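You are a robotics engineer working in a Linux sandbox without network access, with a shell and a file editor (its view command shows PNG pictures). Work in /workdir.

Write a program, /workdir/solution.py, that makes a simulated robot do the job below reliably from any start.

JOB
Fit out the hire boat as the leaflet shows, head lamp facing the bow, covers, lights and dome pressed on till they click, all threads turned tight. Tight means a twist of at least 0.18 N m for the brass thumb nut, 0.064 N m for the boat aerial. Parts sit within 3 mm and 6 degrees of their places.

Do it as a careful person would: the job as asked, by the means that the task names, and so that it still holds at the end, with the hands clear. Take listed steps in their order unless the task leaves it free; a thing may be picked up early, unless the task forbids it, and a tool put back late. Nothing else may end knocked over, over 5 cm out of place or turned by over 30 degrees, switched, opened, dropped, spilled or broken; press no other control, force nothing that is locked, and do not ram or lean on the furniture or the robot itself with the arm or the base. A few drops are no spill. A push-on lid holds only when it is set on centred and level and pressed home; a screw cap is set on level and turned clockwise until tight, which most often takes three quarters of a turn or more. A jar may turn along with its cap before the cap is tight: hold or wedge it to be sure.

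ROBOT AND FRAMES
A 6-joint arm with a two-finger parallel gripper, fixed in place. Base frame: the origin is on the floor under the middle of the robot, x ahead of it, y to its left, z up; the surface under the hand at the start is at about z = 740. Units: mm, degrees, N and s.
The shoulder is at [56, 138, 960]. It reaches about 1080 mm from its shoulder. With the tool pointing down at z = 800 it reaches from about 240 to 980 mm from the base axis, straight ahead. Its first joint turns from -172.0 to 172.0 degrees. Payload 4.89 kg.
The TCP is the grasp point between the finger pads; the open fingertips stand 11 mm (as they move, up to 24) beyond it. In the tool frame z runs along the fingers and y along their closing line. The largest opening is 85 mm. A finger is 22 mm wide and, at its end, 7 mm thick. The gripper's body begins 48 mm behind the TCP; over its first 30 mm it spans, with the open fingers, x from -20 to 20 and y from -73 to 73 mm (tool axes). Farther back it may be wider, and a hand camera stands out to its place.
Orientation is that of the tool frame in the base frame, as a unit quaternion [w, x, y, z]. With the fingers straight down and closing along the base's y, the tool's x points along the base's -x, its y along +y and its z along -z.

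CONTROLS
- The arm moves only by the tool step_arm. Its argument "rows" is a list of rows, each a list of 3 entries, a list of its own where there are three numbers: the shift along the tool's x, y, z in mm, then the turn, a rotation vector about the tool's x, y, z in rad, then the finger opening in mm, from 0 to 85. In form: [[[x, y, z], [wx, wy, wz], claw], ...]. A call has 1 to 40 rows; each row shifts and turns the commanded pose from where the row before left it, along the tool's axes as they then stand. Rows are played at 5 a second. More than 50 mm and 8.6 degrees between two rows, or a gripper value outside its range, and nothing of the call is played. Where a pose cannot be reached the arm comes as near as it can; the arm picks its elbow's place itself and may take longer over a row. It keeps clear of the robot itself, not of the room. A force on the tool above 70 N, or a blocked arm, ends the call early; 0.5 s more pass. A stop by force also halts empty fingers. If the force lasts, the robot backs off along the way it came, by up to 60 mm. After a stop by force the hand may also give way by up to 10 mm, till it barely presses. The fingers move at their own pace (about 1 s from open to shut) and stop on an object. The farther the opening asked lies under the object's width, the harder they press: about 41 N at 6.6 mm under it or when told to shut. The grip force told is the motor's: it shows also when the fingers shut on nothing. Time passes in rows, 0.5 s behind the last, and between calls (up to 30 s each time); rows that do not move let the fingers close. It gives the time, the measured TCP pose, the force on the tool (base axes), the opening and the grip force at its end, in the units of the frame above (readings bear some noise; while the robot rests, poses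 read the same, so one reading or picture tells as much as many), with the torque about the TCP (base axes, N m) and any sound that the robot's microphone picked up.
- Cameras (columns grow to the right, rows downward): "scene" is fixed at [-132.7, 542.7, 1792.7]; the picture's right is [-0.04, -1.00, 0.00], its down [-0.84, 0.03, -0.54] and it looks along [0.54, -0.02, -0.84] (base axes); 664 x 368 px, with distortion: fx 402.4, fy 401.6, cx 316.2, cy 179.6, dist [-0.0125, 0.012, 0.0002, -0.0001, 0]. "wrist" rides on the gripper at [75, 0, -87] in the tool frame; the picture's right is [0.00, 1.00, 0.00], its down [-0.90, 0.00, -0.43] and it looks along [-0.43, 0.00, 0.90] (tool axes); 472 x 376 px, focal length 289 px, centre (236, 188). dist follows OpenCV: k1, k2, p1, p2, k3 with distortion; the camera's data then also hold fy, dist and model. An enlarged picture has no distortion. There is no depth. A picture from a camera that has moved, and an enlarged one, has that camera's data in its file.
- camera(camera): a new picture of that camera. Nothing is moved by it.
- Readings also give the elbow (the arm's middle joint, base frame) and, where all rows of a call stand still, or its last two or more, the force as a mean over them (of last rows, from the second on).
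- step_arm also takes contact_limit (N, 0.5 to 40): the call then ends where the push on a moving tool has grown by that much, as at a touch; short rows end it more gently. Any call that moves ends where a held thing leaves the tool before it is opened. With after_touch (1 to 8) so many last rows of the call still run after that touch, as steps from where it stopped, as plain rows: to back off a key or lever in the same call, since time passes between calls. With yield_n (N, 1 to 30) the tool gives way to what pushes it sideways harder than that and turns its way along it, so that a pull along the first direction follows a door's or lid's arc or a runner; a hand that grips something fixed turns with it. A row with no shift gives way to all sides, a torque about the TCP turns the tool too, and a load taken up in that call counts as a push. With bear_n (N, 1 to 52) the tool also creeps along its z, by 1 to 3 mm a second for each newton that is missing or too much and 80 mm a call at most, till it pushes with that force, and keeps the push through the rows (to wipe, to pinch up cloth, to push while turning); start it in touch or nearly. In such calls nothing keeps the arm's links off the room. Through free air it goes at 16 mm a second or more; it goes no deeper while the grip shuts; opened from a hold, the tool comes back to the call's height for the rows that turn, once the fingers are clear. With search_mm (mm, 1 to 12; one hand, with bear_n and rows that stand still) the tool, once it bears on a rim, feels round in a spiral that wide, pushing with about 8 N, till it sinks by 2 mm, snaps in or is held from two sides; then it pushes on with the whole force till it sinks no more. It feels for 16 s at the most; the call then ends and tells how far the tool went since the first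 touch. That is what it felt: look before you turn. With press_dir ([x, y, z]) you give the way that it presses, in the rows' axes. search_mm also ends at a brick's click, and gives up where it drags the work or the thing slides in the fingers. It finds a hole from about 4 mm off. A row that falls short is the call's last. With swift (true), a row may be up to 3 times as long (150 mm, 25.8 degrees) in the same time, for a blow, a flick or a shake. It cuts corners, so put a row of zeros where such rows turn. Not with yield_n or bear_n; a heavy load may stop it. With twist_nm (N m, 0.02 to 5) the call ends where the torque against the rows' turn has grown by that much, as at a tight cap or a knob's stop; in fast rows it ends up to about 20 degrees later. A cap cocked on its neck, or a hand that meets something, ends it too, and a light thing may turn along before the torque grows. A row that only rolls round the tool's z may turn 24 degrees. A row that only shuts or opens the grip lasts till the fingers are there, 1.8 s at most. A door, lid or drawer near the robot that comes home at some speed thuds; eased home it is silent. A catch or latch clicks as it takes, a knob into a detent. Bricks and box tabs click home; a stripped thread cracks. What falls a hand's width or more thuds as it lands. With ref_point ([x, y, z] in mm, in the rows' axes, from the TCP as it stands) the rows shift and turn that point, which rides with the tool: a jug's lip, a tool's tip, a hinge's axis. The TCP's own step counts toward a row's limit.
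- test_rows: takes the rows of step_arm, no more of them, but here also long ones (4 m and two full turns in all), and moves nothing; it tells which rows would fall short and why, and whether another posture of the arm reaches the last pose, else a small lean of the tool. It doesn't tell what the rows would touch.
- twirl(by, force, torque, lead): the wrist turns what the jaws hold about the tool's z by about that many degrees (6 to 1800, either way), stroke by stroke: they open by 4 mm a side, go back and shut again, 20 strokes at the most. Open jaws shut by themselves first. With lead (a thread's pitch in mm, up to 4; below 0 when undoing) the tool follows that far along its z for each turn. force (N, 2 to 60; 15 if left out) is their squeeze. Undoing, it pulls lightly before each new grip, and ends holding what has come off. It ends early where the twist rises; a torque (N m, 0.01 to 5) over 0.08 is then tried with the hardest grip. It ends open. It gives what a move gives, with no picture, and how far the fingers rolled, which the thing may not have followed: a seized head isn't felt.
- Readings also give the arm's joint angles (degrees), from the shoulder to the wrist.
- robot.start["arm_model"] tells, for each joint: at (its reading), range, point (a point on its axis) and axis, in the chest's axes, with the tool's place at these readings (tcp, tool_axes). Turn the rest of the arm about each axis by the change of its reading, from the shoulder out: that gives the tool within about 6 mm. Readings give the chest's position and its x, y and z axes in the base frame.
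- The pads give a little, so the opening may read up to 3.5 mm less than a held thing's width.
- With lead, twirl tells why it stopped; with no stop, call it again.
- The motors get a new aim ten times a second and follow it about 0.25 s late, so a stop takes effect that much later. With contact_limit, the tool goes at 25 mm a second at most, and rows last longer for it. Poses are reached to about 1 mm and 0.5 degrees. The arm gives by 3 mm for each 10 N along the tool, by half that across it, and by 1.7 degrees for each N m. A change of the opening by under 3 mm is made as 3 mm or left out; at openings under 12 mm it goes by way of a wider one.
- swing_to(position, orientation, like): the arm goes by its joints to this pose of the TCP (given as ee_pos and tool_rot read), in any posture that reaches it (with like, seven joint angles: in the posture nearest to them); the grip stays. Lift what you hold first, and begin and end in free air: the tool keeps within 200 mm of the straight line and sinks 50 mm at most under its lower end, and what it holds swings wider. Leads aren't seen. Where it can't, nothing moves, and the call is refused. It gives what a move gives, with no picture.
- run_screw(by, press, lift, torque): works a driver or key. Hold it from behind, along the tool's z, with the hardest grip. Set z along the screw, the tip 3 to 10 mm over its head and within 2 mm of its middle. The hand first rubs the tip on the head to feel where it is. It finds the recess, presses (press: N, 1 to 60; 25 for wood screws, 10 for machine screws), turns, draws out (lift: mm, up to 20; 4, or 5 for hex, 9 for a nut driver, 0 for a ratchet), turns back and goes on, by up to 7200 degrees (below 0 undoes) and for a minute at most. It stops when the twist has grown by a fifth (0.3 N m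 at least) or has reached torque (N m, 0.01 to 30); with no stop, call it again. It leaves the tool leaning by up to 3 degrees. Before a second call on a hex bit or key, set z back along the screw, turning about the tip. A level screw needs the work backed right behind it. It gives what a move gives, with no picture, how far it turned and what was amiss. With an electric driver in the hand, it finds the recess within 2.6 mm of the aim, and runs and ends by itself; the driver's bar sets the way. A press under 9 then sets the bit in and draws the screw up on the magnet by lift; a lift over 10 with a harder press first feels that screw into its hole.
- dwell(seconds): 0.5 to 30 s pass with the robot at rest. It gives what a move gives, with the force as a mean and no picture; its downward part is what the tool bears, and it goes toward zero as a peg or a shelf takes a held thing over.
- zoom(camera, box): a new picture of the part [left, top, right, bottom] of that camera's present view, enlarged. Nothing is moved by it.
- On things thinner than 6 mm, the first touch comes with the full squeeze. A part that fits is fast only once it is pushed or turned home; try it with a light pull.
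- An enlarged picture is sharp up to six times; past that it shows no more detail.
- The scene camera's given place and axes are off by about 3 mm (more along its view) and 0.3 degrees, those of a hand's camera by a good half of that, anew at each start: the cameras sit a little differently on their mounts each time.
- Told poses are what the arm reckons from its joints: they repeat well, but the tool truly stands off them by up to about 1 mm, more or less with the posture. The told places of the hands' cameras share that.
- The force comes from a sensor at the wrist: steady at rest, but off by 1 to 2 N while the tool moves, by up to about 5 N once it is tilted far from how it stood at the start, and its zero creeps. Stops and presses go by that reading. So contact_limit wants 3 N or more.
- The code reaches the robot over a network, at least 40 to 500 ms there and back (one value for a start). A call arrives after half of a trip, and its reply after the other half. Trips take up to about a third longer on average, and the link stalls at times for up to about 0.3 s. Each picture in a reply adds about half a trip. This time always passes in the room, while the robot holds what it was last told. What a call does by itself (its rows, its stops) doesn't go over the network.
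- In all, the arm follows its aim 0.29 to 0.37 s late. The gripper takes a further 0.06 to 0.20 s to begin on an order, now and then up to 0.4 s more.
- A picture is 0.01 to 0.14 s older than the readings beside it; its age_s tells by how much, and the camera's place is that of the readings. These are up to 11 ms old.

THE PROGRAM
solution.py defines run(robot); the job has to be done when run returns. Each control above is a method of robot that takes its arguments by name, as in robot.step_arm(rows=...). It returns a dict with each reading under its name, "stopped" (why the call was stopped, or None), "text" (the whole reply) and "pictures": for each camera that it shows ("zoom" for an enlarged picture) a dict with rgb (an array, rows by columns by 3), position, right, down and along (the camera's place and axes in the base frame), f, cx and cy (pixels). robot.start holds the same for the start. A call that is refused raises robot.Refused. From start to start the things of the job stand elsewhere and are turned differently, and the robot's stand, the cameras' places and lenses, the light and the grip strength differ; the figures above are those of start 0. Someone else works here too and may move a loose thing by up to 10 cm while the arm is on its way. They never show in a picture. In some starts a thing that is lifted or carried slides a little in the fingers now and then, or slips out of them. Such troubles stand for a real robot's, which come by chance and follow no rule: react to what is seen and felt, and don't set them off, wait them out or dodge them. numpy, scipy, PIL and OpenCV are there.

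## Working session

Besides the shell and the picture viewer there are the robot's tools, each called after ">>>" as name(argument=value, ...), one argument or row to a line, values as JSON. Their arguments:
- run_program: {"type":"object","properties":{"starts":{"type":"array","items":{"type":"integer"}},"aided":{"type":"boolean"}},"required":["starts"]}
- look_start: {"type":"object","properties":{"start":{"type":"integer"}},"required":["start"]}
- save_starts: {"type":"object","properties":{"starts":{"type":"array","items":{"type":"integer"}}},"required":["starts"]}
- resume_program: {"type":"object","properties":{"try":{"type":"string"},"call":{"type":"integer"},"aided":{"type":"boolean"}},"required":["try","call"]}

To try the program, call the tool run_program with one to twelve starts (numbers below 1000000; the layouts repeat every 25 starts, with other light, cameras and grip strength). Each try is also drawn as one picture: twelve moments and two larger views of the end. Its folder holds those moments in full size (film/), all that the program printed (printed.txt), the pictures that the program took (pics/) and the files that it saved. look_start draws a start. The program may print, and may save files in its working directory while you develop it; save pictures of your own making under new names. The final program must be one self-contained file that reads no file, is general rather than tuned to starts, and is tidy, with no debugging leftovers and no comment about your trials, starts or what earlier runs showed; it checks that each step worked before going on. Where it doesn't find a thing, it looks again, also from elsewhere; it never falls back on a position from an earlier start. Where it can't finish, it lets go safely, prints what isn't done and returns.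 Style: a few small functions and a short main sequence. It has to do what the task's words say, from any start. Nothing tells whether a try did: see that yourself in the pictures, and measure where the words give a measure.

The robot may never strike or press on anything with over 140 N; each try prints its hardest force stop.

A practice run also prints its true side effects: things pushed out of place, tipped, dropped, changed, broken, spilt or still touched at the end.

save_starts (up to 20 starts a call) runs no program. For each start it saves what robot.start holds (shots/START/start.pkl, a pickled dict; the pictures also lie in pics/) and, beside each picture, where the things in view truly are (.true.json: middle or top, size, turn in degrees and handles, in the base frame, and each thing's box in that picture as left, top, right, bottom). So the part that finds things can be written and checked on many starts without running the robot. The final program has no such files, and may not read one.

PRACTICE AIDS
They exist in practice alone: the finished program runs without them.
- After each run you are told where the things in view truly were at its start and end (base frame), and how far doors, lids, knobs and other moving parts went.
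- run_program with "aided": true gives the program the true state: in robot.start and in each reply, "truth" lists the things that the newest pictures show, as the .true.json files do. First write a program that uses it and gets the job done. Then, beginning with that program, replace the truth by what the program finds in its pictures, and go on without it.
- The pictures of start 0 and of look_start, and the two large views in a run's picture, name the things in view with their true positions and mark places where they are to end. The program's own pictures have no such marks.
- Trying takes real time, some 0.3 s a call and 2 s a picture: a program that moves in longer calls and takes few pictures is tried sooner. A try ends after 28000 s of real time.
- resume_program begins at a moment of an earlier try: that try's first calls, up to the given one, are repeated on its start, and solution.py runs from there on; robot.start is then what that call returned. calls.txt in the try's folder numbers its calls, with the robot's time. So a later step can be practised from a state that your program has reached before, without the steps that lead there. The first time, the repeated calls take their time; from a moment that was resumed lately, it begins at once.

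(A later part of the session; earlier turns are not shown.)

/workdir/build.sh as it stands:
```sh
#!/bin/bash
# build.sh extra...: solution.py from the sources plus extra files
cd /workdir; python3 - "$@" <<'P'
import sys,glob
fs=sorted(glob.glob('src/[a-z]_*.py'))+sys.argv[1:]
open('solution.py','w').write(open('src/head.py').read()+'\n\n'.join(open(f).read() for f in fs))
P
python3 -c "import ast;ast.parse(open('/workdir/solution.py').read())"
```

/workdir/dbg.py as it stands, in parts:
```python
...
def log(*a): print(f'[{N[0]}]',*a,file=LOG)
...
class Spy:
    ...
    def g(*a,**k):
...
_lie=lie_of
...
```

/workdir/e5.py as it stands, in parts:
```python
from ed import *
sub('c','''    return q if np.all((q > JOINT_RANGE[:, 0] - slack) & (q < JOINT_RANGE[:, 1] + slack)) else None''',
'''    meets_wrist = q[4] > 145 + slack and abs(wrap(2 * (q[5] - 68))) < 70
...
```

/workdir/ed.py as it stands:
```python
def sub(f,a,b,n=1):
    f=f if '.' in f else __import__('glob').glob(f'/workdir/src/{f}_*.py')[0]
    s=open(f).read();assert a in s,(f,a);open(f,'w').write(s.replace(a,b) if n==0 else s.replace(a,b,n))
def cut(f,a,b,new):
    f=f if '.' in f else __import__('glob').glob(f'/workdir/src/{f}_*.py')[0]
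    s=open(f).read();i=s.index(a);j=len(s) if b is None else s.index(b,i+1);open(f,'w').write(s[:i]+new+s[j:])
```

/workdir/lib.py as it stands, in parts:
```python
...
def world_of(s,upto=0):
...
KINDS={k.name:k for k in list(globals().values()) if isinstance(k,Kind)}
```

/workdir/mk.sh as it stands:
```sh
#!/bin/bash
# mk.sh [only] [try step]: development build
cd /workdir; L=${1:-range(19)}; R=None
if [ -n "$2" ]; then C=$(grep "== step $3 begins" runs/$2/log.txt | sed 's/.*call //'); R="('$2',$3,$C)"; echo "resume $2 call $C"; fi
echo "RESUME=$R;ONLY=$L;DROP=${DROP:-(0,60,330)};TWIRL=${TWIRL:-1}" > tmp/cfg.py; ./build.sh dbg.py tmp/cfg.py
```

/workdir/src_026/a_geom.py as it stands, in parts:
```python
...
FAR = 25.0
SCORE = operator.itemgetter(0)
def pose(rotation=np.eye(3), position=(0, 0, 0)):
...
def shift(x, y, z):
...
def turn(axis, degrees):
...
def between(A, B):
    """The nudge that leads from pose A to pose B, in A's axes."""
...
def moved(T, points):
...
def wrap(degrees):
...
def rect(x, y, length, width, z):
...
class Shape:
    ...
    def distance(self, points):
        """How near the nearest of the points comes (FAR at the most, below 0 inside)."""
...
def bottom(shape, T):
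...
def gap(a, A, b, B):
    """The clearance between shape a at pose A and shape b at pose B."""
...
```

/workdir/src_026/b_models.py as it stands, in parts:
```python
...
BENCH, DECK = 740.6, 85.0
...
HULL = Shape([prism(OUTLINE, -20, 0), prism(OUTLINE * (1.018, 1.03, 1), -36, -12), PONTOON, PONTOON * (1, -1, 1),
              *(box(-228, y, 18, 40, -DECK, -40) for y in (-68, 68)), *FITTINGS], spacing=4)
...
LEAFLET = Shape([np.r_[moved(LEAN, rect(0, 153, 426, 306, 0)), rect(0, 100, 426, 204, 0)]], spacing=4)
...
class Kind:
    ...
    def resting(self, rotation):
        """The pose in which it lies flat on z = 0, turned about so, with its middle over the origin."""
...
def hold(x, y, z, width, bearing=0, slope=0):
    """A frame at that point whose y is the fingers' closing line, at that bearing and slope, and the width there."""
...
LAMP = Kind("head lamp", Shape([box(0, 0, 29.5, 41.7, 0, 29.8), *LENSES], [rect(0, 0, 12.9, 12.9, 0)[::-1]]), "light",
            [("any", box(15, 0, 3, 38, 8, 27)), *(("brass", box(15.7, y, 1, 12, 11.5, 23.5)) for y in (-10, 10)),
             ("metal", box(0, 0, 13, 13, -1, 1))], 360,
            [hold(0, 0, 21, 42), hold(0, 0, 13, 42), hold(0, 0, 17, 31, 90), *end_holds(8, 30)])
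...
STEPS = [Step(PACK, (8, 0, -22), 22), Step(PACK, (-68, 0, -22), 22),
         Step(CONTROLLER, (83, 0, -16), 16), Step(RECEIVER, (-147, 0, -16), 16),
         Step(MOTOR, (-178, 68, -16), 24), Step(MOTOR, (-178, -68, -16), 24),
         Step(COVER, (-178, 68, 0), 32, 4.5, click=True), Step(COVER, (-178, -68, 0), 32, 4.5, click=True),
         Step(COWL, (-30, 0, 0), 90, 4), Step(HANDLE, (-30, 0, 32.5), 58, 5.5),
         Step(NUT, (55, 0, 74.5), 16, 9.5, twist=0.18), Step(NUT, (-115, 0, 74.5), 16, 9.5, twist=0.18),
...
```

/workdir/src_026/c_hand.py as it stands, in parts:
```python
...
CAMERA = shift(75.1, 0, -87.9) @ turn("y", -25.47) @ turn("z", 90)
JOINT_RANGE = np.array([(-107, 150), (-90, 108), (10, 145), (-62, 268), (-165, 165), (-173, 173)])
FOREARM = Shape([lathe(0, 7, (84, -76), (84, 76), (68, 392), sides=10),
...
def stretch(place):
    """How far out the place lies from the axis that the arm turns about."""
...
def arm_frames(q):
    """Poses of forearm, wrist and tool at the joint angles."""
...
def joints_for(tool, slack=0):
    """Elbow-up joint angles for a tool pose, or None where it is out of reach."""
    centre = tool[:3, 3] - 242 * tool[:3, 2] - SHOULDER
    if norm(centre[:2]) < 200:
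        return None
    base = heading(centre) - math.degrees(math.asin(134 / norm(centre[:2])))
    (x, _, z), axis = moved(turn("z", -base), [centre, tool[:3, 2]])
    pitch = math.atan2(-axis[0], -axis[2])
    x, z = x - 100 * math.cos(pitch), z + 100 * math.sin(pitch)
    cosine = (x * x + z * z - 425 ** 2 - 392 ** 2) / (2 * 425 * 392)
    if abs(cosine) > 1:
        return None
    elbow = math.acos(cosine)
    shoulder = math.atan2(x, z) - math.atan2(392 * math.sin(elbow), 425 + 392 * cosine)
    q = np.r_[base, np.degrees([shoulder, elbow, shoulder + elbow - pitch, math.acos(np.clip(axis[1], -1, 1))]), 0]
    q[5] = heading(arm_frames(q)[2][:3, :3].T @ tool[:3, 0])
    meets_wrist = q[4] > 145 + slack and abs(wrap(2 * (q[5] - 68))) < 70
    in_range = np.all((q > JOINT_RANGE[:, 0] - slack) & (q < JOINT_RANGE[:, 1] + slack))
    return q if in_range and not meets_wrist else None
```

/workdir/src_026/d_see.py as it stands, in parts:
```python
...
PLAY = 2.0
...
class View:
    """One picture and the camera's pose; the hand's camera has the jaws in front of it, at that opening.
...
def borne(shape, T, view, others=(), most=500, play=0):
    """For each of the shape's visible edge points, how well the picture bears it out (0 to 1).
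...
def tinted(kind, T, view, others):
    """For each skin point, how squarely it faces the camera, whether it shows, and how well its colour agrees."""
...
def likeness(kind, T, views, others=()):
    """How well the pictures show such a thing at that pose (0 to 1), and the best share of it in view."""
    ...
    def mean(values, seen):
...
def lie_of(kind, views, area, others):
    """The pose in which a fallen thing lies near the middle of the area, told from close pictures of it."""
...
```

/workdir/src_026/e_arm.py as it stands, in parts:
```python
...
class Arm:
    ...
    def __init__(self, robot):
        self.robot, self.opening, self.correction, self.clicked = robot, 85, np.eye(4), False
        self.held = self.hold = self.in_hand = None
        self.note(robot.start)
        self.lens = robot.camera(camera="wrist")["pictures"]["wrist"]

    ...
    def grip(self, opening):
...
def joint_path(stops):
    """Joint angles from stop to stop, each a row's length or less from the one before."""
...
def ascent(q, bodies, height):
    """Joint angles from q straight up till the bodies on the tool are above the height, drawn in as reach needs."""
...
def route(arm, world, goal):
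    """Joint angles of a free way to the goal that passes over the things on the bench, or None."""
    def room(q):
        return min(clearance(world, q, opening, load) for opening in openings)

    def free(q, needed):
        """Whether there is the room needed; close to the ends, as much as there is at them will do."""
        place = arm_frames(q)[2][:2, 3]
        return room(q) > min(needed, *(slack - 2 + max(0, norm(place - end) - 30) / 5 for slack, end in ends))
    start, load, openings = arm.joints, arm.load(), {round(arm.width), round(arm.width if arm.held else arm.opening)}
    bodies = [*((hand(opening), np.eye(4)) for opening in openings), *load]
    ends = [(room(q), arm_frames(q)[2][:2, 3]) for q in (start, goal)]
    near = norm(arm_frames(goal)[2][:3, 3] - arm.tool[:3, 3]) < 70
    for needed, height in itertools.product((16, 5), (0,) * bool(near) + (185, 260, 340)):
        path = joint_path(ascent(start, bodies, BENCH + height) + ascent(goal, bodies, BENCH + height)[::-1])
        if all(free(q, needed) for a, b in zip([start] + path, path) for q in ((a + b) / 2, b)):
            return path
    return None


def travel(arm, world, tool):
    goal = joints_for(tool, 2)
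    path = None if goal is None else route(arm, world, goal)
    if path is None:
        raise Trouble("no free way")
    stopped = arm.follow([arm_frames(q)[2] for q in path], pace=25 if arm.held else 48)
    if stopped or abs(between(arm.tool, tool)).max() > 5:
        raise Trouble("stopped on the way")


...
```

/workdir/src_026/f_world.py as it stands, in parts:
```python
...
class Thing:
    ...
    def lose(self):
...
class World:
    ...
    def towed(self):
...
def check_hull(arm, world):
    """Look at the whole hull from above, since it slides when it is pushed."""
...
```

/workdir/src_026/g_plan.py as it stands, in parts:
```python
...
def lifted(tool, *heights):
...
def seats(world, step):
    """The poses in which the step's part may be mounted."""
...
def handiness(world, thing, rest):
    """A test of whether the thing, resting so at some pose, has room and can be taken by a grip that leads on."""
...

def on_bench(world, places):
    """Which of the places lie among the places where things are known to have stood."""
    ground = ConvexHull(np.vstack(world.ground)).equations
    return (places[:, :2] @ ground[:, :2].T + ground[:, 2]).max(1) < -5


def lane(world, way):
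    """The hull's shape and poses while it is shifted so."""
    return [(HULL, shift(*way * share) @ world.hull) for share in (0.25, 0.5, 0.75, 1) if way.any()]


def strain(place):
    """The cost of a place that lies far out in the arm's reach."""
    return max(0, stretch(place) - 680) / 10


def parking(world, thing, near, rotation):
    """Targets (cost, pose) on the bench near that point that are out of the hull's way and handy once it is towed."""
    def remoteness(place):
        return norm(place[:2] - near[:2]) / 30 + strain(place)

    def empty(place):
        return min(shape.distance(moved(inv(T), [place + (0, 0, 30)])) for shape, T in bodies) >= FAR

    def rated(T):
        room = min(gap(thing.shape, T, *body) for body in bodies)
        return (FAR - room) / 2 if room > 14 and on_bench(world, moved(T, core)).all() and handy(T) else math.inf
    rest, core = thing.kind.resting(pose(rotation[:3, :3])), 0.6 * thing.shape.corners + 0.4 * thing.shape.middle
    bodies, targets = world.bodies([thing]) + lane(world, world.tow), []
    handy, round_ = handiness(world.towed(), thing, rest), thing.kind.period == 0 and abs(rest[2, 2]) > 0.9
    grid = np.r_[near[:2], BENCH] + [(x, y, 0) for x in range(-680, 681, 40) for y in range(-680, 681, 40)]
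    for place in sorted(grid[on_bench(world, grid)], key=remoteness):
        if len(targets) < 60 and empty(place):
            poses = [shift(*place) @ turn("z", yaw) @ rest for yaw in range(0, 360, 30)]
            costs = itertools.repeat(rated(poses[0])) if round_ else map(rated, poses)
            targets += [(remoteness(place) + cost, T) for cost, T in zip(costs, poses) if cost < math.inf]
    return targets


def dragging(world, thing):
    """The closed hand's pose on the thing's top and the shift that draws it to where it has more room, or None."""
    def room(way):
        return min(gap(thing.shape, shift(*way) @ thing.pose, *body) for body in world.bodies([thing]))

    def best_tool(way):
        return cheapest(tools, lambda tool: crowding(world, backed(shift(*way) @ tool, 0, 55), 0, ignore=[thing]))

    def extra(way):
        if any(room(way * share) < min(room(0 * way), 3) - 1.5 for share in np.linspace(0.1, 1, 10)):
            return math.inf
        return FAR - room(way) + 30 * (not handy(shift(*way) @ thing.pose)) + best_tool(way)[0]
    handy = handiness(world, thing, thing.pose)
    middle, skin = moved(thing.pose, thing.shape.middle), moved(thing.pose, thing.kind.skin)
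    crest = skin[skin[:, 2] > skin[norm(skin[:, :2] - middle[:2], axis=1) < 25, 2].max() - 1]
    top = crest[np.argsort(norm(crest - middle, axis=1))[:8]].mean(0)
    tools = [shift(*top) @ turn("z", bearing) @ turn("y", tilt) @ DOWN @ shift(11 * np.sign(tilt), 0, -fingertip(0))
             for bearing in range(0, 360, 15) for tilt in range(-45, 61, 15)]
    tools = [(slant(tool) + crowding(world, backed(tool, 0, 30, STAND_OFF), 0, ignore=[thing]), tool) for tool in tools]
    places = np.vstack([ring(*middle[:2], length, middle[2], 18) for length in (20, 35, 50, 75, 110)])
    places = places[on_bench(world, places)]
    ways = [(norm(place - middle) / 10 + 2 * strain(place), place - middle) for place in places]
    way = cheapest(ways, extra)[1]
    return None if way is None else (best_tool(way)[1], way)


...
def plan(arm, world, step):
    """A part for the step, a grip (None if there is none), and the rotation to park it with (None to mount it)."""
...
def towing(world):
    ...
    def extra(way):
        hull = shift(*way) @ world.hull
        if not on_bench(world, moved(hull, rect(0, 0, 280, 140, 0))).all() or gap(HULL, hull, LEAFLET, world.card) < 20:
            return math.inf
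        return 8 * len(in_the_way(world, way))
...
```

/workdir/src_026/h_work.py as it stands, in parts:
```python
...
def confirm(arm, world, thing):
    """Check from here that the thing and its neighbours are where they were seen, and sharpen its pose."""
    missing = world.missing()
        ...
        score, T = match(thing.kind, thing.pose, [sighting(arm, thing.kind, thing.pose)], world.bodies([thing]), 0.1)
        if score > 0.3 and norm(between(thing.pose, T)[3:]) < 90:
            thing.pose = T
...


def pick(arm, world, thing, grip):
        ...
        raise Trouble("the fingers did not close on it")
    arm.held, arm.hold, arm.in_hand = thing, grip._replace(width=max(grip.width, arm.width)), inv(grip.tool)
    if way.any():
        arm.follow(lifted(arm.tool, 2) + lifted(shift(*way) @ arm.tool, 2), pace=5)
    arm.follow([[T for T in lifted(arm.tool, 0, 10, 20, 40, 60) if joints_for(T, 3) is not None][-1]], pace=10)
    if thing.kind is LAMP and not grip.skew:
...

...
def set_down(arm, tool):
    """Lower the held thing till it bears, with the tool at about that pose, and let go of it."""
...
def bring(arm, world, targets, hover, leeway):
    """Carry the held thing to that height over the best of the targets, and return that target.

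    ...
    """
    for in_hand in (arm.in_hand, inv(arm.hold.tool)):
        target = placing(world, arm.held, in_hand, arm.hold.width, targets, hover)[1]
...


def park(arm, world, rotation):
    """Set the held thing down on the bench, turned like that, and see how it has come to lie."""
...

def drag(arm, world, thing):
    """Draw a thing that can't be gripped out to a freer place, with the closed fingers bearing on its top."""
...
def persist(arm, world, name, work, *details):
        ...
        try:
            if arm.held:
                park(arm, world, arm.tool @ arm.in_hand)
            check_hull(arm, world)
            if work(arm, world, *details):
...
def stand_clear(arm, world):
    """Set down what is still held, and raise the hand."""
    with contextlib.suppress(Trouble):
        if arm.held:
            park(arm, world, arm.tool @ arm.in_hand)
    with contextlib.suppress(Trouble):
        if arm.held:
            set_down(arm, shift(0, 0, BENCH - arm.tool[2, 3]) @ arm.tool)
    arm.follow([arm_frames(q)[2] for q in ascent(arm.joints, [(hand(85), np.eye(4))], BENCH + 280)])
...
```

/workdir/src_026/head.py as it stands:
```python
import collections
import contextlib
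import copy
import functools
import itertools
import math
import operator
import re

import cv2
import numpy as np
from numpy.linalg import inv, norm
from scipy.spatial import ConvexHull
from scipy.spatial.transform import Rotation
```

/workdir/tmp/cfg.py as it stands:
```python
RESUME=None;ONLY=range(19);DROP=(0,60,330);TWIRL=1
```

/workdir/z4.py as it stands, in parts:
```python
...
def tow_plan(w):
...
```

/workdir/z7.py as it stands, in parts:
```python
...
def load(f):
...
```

View /workdir/tmp/a.png

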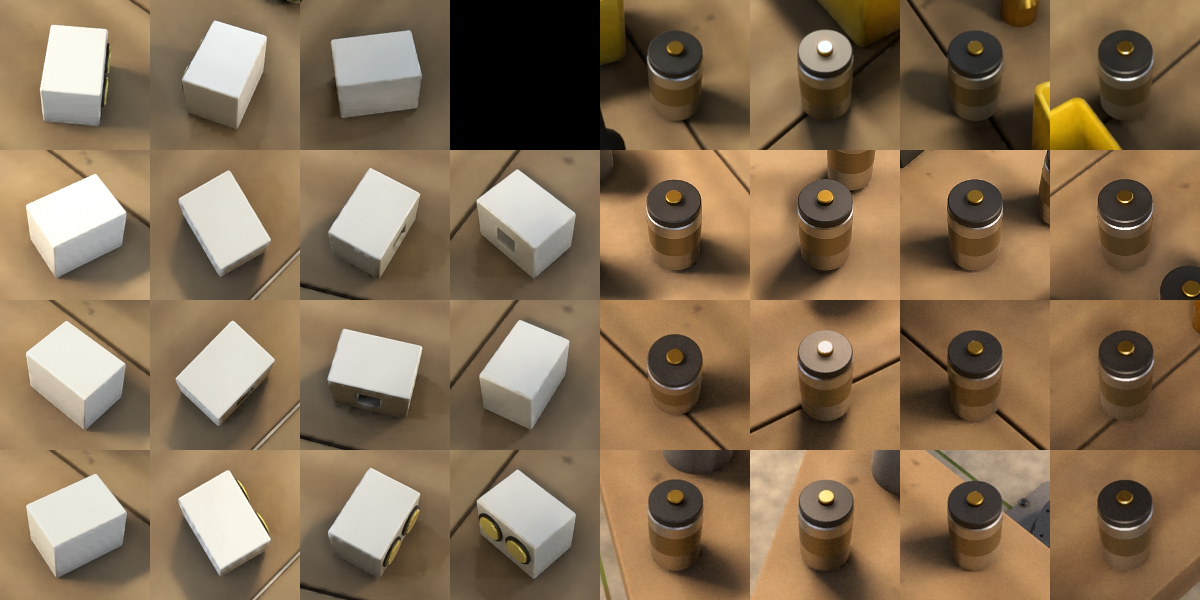

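```bash
cd /workdir && cat > e6.py <<'E'
from ed import *
sub('c','''    meets_wrist = q[4] > 145 + slack and abs(wrap(2 * (q[5] - 68))) < 70
    in_range = np.all((q > JOINT_RANGE[:, 0] - slack) & (q < JOINT_RANGE[:, 1] + slack))
    return q if in_range and not meets_wrist else None''','''    return q if np.all((q > JOINT_RANGE[:, 0] - slack) & (q < JOINT_RANGE[:, 1] + slack)) else None''')
sub('c','(-165, 165), (-173, 173)','(-165, 144), (-173, 173)')
sub('e','''    """Joint angles of a free way to the goal that passes over the things on the bench, or None."""''',
'''    """Joint angles of a free way to the goal, or None. It passes high over all things, but a load is kept low."""''')
cut('e','    near = norm(arm_frames(goal)','def travel','''    near = norm(arm_frames(goal)[2][:3, 3] - arm.tool[:3, 3]) < 120
    lows, highs = (0,) * bool(near) + (80, 120) * bool(load), (185, 260, 340)
    for needed, height in [*itertools.product([16], lows), *itertools.product((16, 5), highs)]:
        up, down = (ascent(q, bodies, BENCH + height) for q in (start, goal))
        if height in highs or all(room(q) > 18 for q in [up[-1], *joint_path([up[-1], down[-1]])]):
            path = joint_path(up + down[::-1])
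            if all(free(q, needed) for a, b in zip([start] + path, path) for q in ((a + b) / 2, b)):
                return path
    return None


''')
sub('e','self.held = self.hold = self.in_hand = None','self.held = self.hold = self.in_hand = self.taken_at = None')
cut('g','def on_bench','def lane','''def inland(world, places):
    """How far each of the places lies inside the outline of all that is known to have stood on the bench."""
    ground = ConvexHull(np.vstack(world.ground)).equations
    return -5 - (places[..., :2] @ ground[:, :2].T + ground[:, 2]).max(-1)


''')
sub('g','stretch(place) - 680','stretch(place) - 720')
cut('g','def parking(','def dragging','''def parking(world, thing, near, rotation):
    """Targets (cost, pose) near that point, away from the edges and the hull's way, and handy once it is towed."""
    def empty(place):
        return min(shape.distance(moved(inv(T), [place + (0, 0, 30)])) for shape, T in bodies) >= FAR

    def rated(T):
        room = min(gap(thing.shape, T, *body) for body in bodies)
        return (FAR - room) / 2 if room > 14 and inland(world, moved(T, core)).min() > 0 and handy(T) else math.inf
    rest, core = thing.kind.resting(pose(rotation[:3, :3])), 0.6 * thing.shape.corners + 0.4 * thing.shape.middle
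    bodies, targets = world.bodies([thing]) + lane(world, world.tow), []
    handy, round_ = handiness(world.towed(), thing, rest), thing.kind.period == 0 and abs(rest[2, 2]) > 0.9
    grid = np.r_[near[:2], BENCH] + [(x, y, 0) for x in range(-680, 681, 40) for y in range(-680, 681, 40)]
    places = [(norm(place[:2] - near[:2]) / 30 + strain(place) + max(0, 150 - depth) / 10, place)
              for place, depth in zip(grid, inland(world, grid)) if depth > 0]
    for cost, place in sorted(places, key=SCORE):
        if len(targets) < 60 and empty(place):
            poses = [shift(*place) @ turn("z", yaw) @ rest for yaw in range(0, 360, 30)]
            extras = itertools.repeat(rated(poses[0])) if round_ else map(rated, poses)
            targets += [(cost + extra, T) for extra, T in zip(extras, poses) if extra < math.inf]
    return targets


''')
sub('g','places[on_bench(world, places)]','places[inland(world, places) > 0]')
sub('g','''        if not on_bench(world, moved(hull, rect(0, 0, 280, 140, 0))).all() or gap(HULL, hull, LEAFLET, world.card) < 20:''',
'''        if inland(world, moved(hull, rect(0, 0, 280, 140, 0))).min() < 0 or gap(HULL, hull, LEAFLET, world.card) < 20:''')
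sub('h','''        if score > 0.3 and norm(between(thing.pose, T)[3:]) < 90:''','''        if score > 0.3 and (norm(between(thing.pose, T)[3:]) < 90 or thing.kind is LAMP and T[2, 2] > 0.9):''')
sub('h','''    arm.held, arm.hold, arm.in_hand = thing, grip._replace(width=max(grip.width, arm.width)), inv(grip.tool)
''','''    arm.held, arm.in_hand, arm.taken_at = thing, inv(grip.tool), tool
    arm.hold = grip._replace(width=max(grip.width, arm.width))
''')
sub('h','lifted(arm.tool, 0, 10, 20, 40, 60)','lifted(arm.tool, 0, 10, 20, 35)')
sub('h','for in_hand in (arm.in_hand, inv(arm.hold.tool)):','for in_hand in (arm.in_hand, inv(arm.hold.tool), inv(arm.hold.entry)):')
sub('h','''def drag(arm''','''def unload(arm, world):
    """Park what is still held, or else put it back where it was taken."""
    if arm.held:
        with contextlib.suppress(Trouble):
            park(arm, world, arm.tool @ arm.in_hand)
    if arm.held:
        arm.held.failed_grips.append(arm.hold.entry)
        travel(arm, world, *lifted(arm.taken_at, 20))
        set_down(arm, arm.taken_at)


def drag(arm''')
sub('h','''            if arm.held:
                park(arm, world, arm.tool @ arm.in_hand)
            check_hull(arm, world)''','''            unload(arm, world)
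            check_hull(arm, world)''')
sub('h','''    with contextlib.suppress(Trouble):
        if arm.held:
            park(arm, world, arm.tool @ arm.in_hand)
    with contextlib.suppress(Trouble):
        if arm.held:
            set_down''','''    with contextlib.suppress(Trouble):
        unload(arm, world)
    with contextlib.suppress(Trouble):
        if arm.held:
            set_down''')
E
python3 e6.py; cat > p5.py <<'E'
# nominal job with the carrying routes: heights, lengths, clearances
from z4 import *
import lib
def carry(w,t,g,targets,hover,log):
    tool=[T for T in lifted(t.pose@g.entry,0,10,20,35) if joints_for(T,3) is not None][-1];t.lose()
    class B: joints=joints_for(tool,3);width=g.width;opening=0;held=t;hold=g;in_hand=inv(g.tool);load=lambda s:[(t.shape,inv(g.tool))]
    B.tool=tool
    def trav(arm,world,tool):
        t0=time.time();p=route(arm,world,joints_for(tool,2))
        if p is None: log.append('NOWAY');return
        P=np.array([moved(arm_frames(q)[2]@arm.in_hand,t.shape.middle) for q in p]);Z=[bottom(t.shape,arm_frames(q)[2]@arm.in_hand)-BENCH for q in p]
        log.append((t.kind.name,max(Z),np.mean(Z),norm(np.diff(P,axis=0),axis=1).sum(),inland(w,P).min(),inland(w,P).mean(),time.time()-t0))
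    lib.travel=trav
    return bring(B(),w,targets,hover,45)
for s in map(int,sys.argv[1:]):
    w=world_of(s);tow_plan(w);log=[];out=[]
    for st in STEPS:
        for n in range(6):
            try: t,g,rot=plan(A,w,st)
            except Trouble as e: out.append(st.kind.name+' NONE');t=None;break
            if g is None: e=dragging(w,t);out.append(f'{t.kind.name} drag');t.pose=shift(*e[1])@t.pose;continue
            T0=t.pose
            if rot is None: carry(w,t,g,seats(w,st),st.entry+25,log);break
            T=carry(w,t,g,parking(w,t,t.pose[:3,3],rot),30,log);t.pose=T
            out.append(f'{t.kind.name[:5]}{"H" if rot is T0 else "U"} d{norm(T[:2,3]-T0[:2,3]):.0f} in{inland(w,T[:3,3]):.0f} z{log[-1][1]:.0f}')
        else: out.append('LOOP')
        if t: t.pose=None;t.seat=shift(*st.seat)
    L=np.array([l[1:] for l in log if l!='NOWAY'])
    print(s,'noway',log.count('NOWAY'),'zmax',L[:,0].round().astype(int).tolist(),'zmean %.0f len %.0f tmax %.1f'%(np.average(L[:,1],weights=L[:,2]),L[:,2].sum(),L[:,5].max()),'|'.join(out),flush=True)
E
(python3 p5.py 23 20 0 1 2 3 4 5 6 7 8 9 > tmp/p1a.txt 2>&1 & python3 p5.py 10 11 12 13 14 15 16 17 18 19 21 22 > tmp/p1b.txt 2>&1; wait); cat tmp/p1a.txt tmp/p1b.txt | sed 's/, / /g' | cut -c1-330
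```

```text
[-147.98  -72.98    0.  ] cowl [722.68 210.09 740.6 ] -149.280014477713 5.289889097213745
tow [-147.98  -72.98    0.  ]
23 noway 0 zmax [186 86 188 185 218 187 261 190 270 200 200 83 200 87 200 186 120 269 122 82 80 121 83 80 261 197] zmean 154 len 12562 tmax 0.2 powerH d342 in153 z86|thumbH d200 in172 z83|thumbH d291 in137 z87|greenH d329 in130 z82|greenU d40 in159 z80|red lH d165 in198 z83|red lU d0 in198 z80
20 noway 0 zmax [264 87 263 185 205 118 188 142 142 204 260 200 204 186 260 297 122 84 186 83 34 185 204] zmean 169 len 10375 tmax 0.2 powerH d243 in132 z87|cowl drag|greenU d204 in117 z84|red lH d301 in139 z83|red lU d0 in139 z34
0 noway 0 zmax [261 206 190 193 119 119 187 143 202 202 202 202 125 188 294 125 83 34 187 83 34 185 120 261] zmean 163 len 9581 tmax 0.2 greenH d177 in137 z83|greenU d0 in137 z34|red lH d189 in132 z83|red lU d0 in132 z34|domeH d280 in160 z120
1 noway 0 zmax [261 270 189 85 262 120 198 187 143 204 202 202 204 125 186 264 123 81 80 187 189 34 185 207] zmean 166 len 10948 tmax 0.2 radioH d305 in147 z85|cowl drag|greenH d131 in173 z81|greenU d40 in149 z80|red lH d314 in165 z189|red lU d0 in165 z34
2 noway 0 zmax [189 197 189 261 116 195 140 140 200 198 198 198 186 187 270 120 120 187 80 80 186 262] zmean 162 len 10360 tmax 0.2 greenU d253 in179 z120|red lH d117 in154 z80|red lU d0 in154 z80
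3 noway 0 zmax [264 80 261 186 189 117 121 141 142 204 200 200 200 194 263 120 263 122 80 186 120 80 200 268] zmean 165 len 10224 tmax 0.2 powerH d322 in165 z80|hoppeH d283 in99 z120|greenU d160 in144 z80|red lH d14 in98 z120|red lU d40 in71 z80
4 noway 0 zmax [195 190 192 268 122 117 141 186 204 199 199 199 125 260 276 121 33 80 187 80 33 185 276] zmean 172 len 9651 tmax 0.2 greenH d84 in197 z33|greenU d126 in91 z80|red lH d14 in134 z80|red lU d0 in134 z33
5 noway 0 zmax [265 190 186 120 265 120 117 140 140 202 199 199 125 199 125 186 261 122 80 33 186 83 33 186 265] zmean 163 len 9997 tmax 0.2 radioH d40 in174 z120|cowl drag|thumbH d256 in128 z125|greenH d299 in103 z80|greenU d40 in132 z33|red lH d282 in137 z83|red lU d0 in137 z33
6 noway 0 zmax [217 201 198 262 117 117 141 185 201 199 199 200 188 193 278 121 83 80 194 34 34 121 267] zmean 167 len 9462 tmax 0.2 greenH d193 in227 z83|greenU d0 in227 z80|red lH d70 in246 z34|red lU d40 in278 z34
7 noway 0 zmax [262 192 192 185 203 130 268 191 202 199 199 199 260 267 260 261 80 262 80 261 267] zmean 192 len 13159 tmax 0.2 greenU d57 in143 z80|red lU d204 in152 z80
8 noway 0 zmax [191 260 185 80 265 117 117 141 141 200 199 199 199 194 188 263 121 83 33 185 80 190 261] zmean 164 len 9833 tmax 0.2 radioH d160 in139 z80|cowl drag|greenH d209 in120 z83|greenU d0 in120 z33|red lU d0 in129 z80
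9 noway 0 zmax [261 80 262 193 261 117 118 141 141 201 200 200 200 123 260 287 122 80 187 80 186 263] zmean 170 len 9790 tmax 0.2 powerH d243 in184 z80|cowl drag|greenU d200 in163 z80|red lU d57 in161 z80
10 noway 0 zmax [269 265 185 196 118 206 186 142 204 201 201 206 124 185 281 122 82 80 185 125 33 187 264] zmean 176 len 10464 tmax 0.2 greenH d218 in88 z82|greenU d40 in119 z80|red lH d141 in143 z125|red lU d40 in112 z33
11 noway 0 zmax [263 187 186 260 118 126 185 185 202 201 201 201 124 188 269 122 35 80 189 34 185 192] zmean 161 len 10077 tmax 0.2 power pack drag|cowl drag|greenH d44 in212 z35|greenU d0 in212 z80|red lU d89 in161 z34
12 noway 0 zmax [187 198 186 206 118 121 142 142 204 200 200 201 185 303 122 82 34 189 120 185 270] zmean 162 len 9203 tmax 0.2 aerial NONE|greenH d148 in171 z82|greenU d0 in171 z34|red lU d215 in157 z120
13 noway 0 zmax [194 190 185 83 260 118 118 192 185 203 200 200 201 125 260 270 122 185 185 271 120 265 264] zmean 173 len 11056 tmax 0.4 radioH d305 in64 z83|cowl drag|greenU d226 in87 z185|red lH d439 in146 z271|red lU d57 in194 z120
14 noway 0 zmax [193 190 211 261 185 199 142 142 203 200 200 200 124 265 297 122 80 197 120 121 261] zmean 173 len 9446 tmax 0.2 cowl drag|greenU d40 in157 z80|red lU d40 in327 z120
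15 noway 0 zmax [260 271 186 197 118 122 142 142 203 200 200 85 200 129 188 285 122 84 34 186 120 186 260] zmean 161 len 10153 tmax 0.2 thumbH d243 in157 z85|greenH d269 in150 z84|greenU d0 in150 z34|red lU d280 in165 z120
16 noway 0 zmax [265 199 80 185 266 192 185 142 142 204 200 200 200 124 189 265 122 80 187 80 80 185 201] zmean 155 len 9975 tmax 0.2 speedH d268 in137 z80|greenU d312 in144 z80|red lH d277 in119 z80|red lU d0 in119 z80
17 noway 0 zmax [193 195 201 263 118 118 142 190 200 200 200 201 124 127 304 122 120 192 80 80 187 269] zmean 170 len 9808 tmax 0.4 greenU d165 in154 z120|red lH d45 in206 z80|red lU d0 in206 z80
18 noway 0 zmax [210 264 204 190 118 139 186 142 202 200 200 200 124 195 264 122 80 191 81 120 185 265] zmean 165 len 10159 tmax 0.2 greenU d126 in145 z80|red lH d153 in265 z81|red lU d40 in242 z120
19 noway 0 zmax [260 190 200 185 261 120 260 191 205 200 200 81 200 262 210 185 192 32 260 80 186 340] zmean 183 len 13204 tmax 0.2 thumbH d200 in167 z81|greenU d57 in149 z32|red lU d120 in123 z80
21 noway 0 zmax [194 85 260 185 196 118 118 188 185 202 200 200 201 124 186 284 122 80 185 127 80 186 264] zmean 165 len 9938 tmax 0.3 powerH d344 in38 z85|greenU d57 in122 z80|red lH d254 in143 z127|red lU d0 in143 z80
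22 noway 0 zmax [197 185 185 81 262 118 118 142 142 205 261 201 120 201 127 185 261 122 260 188 81 80 195 120 263] zmean 162 len 10386 tmax 0.2 radioH d113 in99 z81|cowl drag|thumbH d283 in145 z120|greenU d215 in138 z260|red lH d79 in68 z81|red lU d0 in68 z80|domeH d330 in122 z120
```

```bash
cd /workdir && cat > e7.py <<'E'
from ed import *
cut('e','    near = norm(arm_frames(goal)','def travel','''    near = norm(arm_frames(goal)[2][:3, 3] - arm.tool[:3, 3]) < 120
    levels = (0,) * bool(near) + (80, 130, 197) * bool(load)
    lows = [(16, *heights) for heights in sorted(itertools.product(levels, levels), key=sum)]
    for needed, *heights in lows + [(needed, height, height) for needed in (16, 5) for height in (197, 260, 340)]:
        up, down = (ascent(q, bodies, BENCH + height) for q, height in zip((start, goal), heights))
        if min(heights) >= 197 or all(room(q) > 18 for q in [up[-1], *joint_path([up[-1], down[-1]])]):
            path = joint_path(up + down[::-1])
            if all(free(q, needed) for a, b in zip([start] + path, path) for q in ((a + b) / 2, b)):
                return path
    return None


''')
E
python3 e7.py; (python3 p5.py 23 20 0 1 2 3 > tmp/p1a.txt 2>&1 & python3 p5.py 7 13 16 19 21 22 > tmp/p1b.txt 2>&1; wait); cat tmp/p1a.txt tmp/p1b.txt | sed 's/, / /g' | cut -c1-150
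```

```text
[-147.98  -72.98    0.  ] cowl [722.68 210.09 740.6 ] -149.280014477713 5.264422416687012
tow [-147.98  -72.98    0.  ]
23 noway 0 zmax [197 86 197 197 201 197 198 197 205 200 200 83 200 87 200 197 130 203 122 82 80 121 83 80 198 197] zmean 133 len 11625 tmax 0.3 powerH
20 noway 0 zmax [200 87 199 197 197 118 197 143 142 210 200 200 208 130 260 199 122 84 197 83 34 197 198] zmean 146 len 9439 tmax 0.2 powerH d243 in13
0 noway 0 zmax [198 197 203 197 119 119 197 143 207 202 202 202 125 197 294 130 83 34 197 83 34 197 130 198] zmean 150 len 9106 tmax 0.4 greenH d177 i
1 noway 0 zmax [198 204 197 85 199 130 140 197 143 210 202 202 208 125 197 264 123 81 130 197 133 34 197 197] zmean 145 len 10125 tmax 0.3 radioH d305
2 noway 0 zmax [201 197 197 198 116 208 140 140 206 198 198 199 131 197 270 120 130 132 80 80 131 198] zmean 147 len 9761 tmax 0.2 greenU d253 in179 z
3 noway 0 zmax [200 80 198 197 197 117 130 141 144 210 200 200 200 138 263 130 263 130 80 197 130 80 212 204] zmean 149 len 9749 tmax 0.3 powerH d322 
7 noway 0 zmax [199 204 197 197 199 130 204 203 208 199 200 199 197 203 197 261 130 262 80 261 267] zmean 177 len 12464 tmax 0.3 greenU d57 in143 z130
13 noway 0 zmax [207 197 197 83 197 118 118 197 142 208 200 200 201 130 260 270 122 197 197 206 130 265 198] zmean 158 len 10459 tmax 0.4 radioH d305 
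16 noway 0 zmax [201 198 80 197 202 197 197 142 142 210 200 200 200 124 197 265 122 80 197 80 130 197 199] zmean 142 len 9574 tmax 0.3 speedH d268 in1
19 noway 0 zmax [197 202 197 197 198 130 197 203 210 200 200 81 200 199 202 197 197 32 260 130 197 340] zmean 165 len 12535 tmax 0.4 thumbH d200 in167
21 noway 0 zmax [207 85 197 197 197 118 118 197 197 207 201 200 204 124 197 217 122 80 197 137 80 197 200] zmean 147 len 9324 tmax 0.3 powerH d344 in3
22 noway 0 zmax [197 197 197 80 199 118 118 142 142 211 201 201 197 202 130 197 261 122 197 197 80 80 207 130 199] zmean 144 len 9765 tmax 0.4 radioH 
```

```bash
cd /workdir && python3 - <<'E'
from ed import *
sub('h','lifted(arm.tool, 0, 10, 20, 35)','lifted(arm.tool, 0, 10, 20, 40, 60)')
E
cat > z8.py <<'E'
# regression of lie_of with weighted inlays
from z7 import *
import lib,multiprocessing as mp
old=lib.evidence
def new(kind,T,views,others):
    n=collections.Counter(kind.paint);wt=np.array([0 if p=='any' else math.sqrt(max(1,n[kind.colour]/n[p])) for p in kind.paint]);total=0
    for view in views:
        facing,shown,agreement=tinted(kind,T,view,others)
        total+=(borne(kind.shape,T,view,others,5000,PLAY)-0.4).sum()+(facing*shown*wt)@(agreement-0.5)*kind.patch/10
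    return total
def cls(T): return None if T is None else 'up' if T[2,2]>.9 else 'top' if T[2,2]<-.9 else ('x%+d'%np.sign(T[2,0]) if abs(T[2,0])>.7 else 'y')
def job(f):
    k,vs,area,T=load(f);r=[]
    for e in (old,new):
        lib.evidence=e;r.append(lie_of(k,vs,area,()))
    if r[0] is None: return f,k.name,True,''
    same=norm(r[0][:3,2]-r[1][:3,2])<.3 and (k is not LAMP or norm(r[0][:3,0]-r[1][:3,0])<.3)
    return f,k.name,same,f'{cls(T)} old {cls(r[0])} new {cls(r[1])} n{len(vs)}'
F=[]
for f in sorted(glob.glob('runs/0[12][6789]_*/dat/*_lie.pkl')):
    d=pickle.load(open(f,'rb'))
    if len(d)==4 and d[3] is not None and len(set(KINDS[d[0]].paint)-{'any'})>1 and len(d[1])>1:
        if 'light' in d[0] and hash(f)%4: continue
        if likeness(KINDS[d[0]],d[3],[View(p,c,60) for p,c in d[1]])[0]>.28: F.append(f)
print(len(F),flush=True)
R=mp.Pool(2).map(job,F,1);print(collections.Counter((k,s) for _,k,s,_ in R))
for f,k,s,t in R:
    if not s or k=='head lamp': print(f,k,s,t)
E
timeout 570 python3 z8.py
```

```text
309
```

```bash
cd /workdir && (nohup python3 z8.py > tmp/z8.txt 2>&1 &) ; ./mk.sh && rm -rf src_027 && cp -r src src_027
```

```text
(no output)
```

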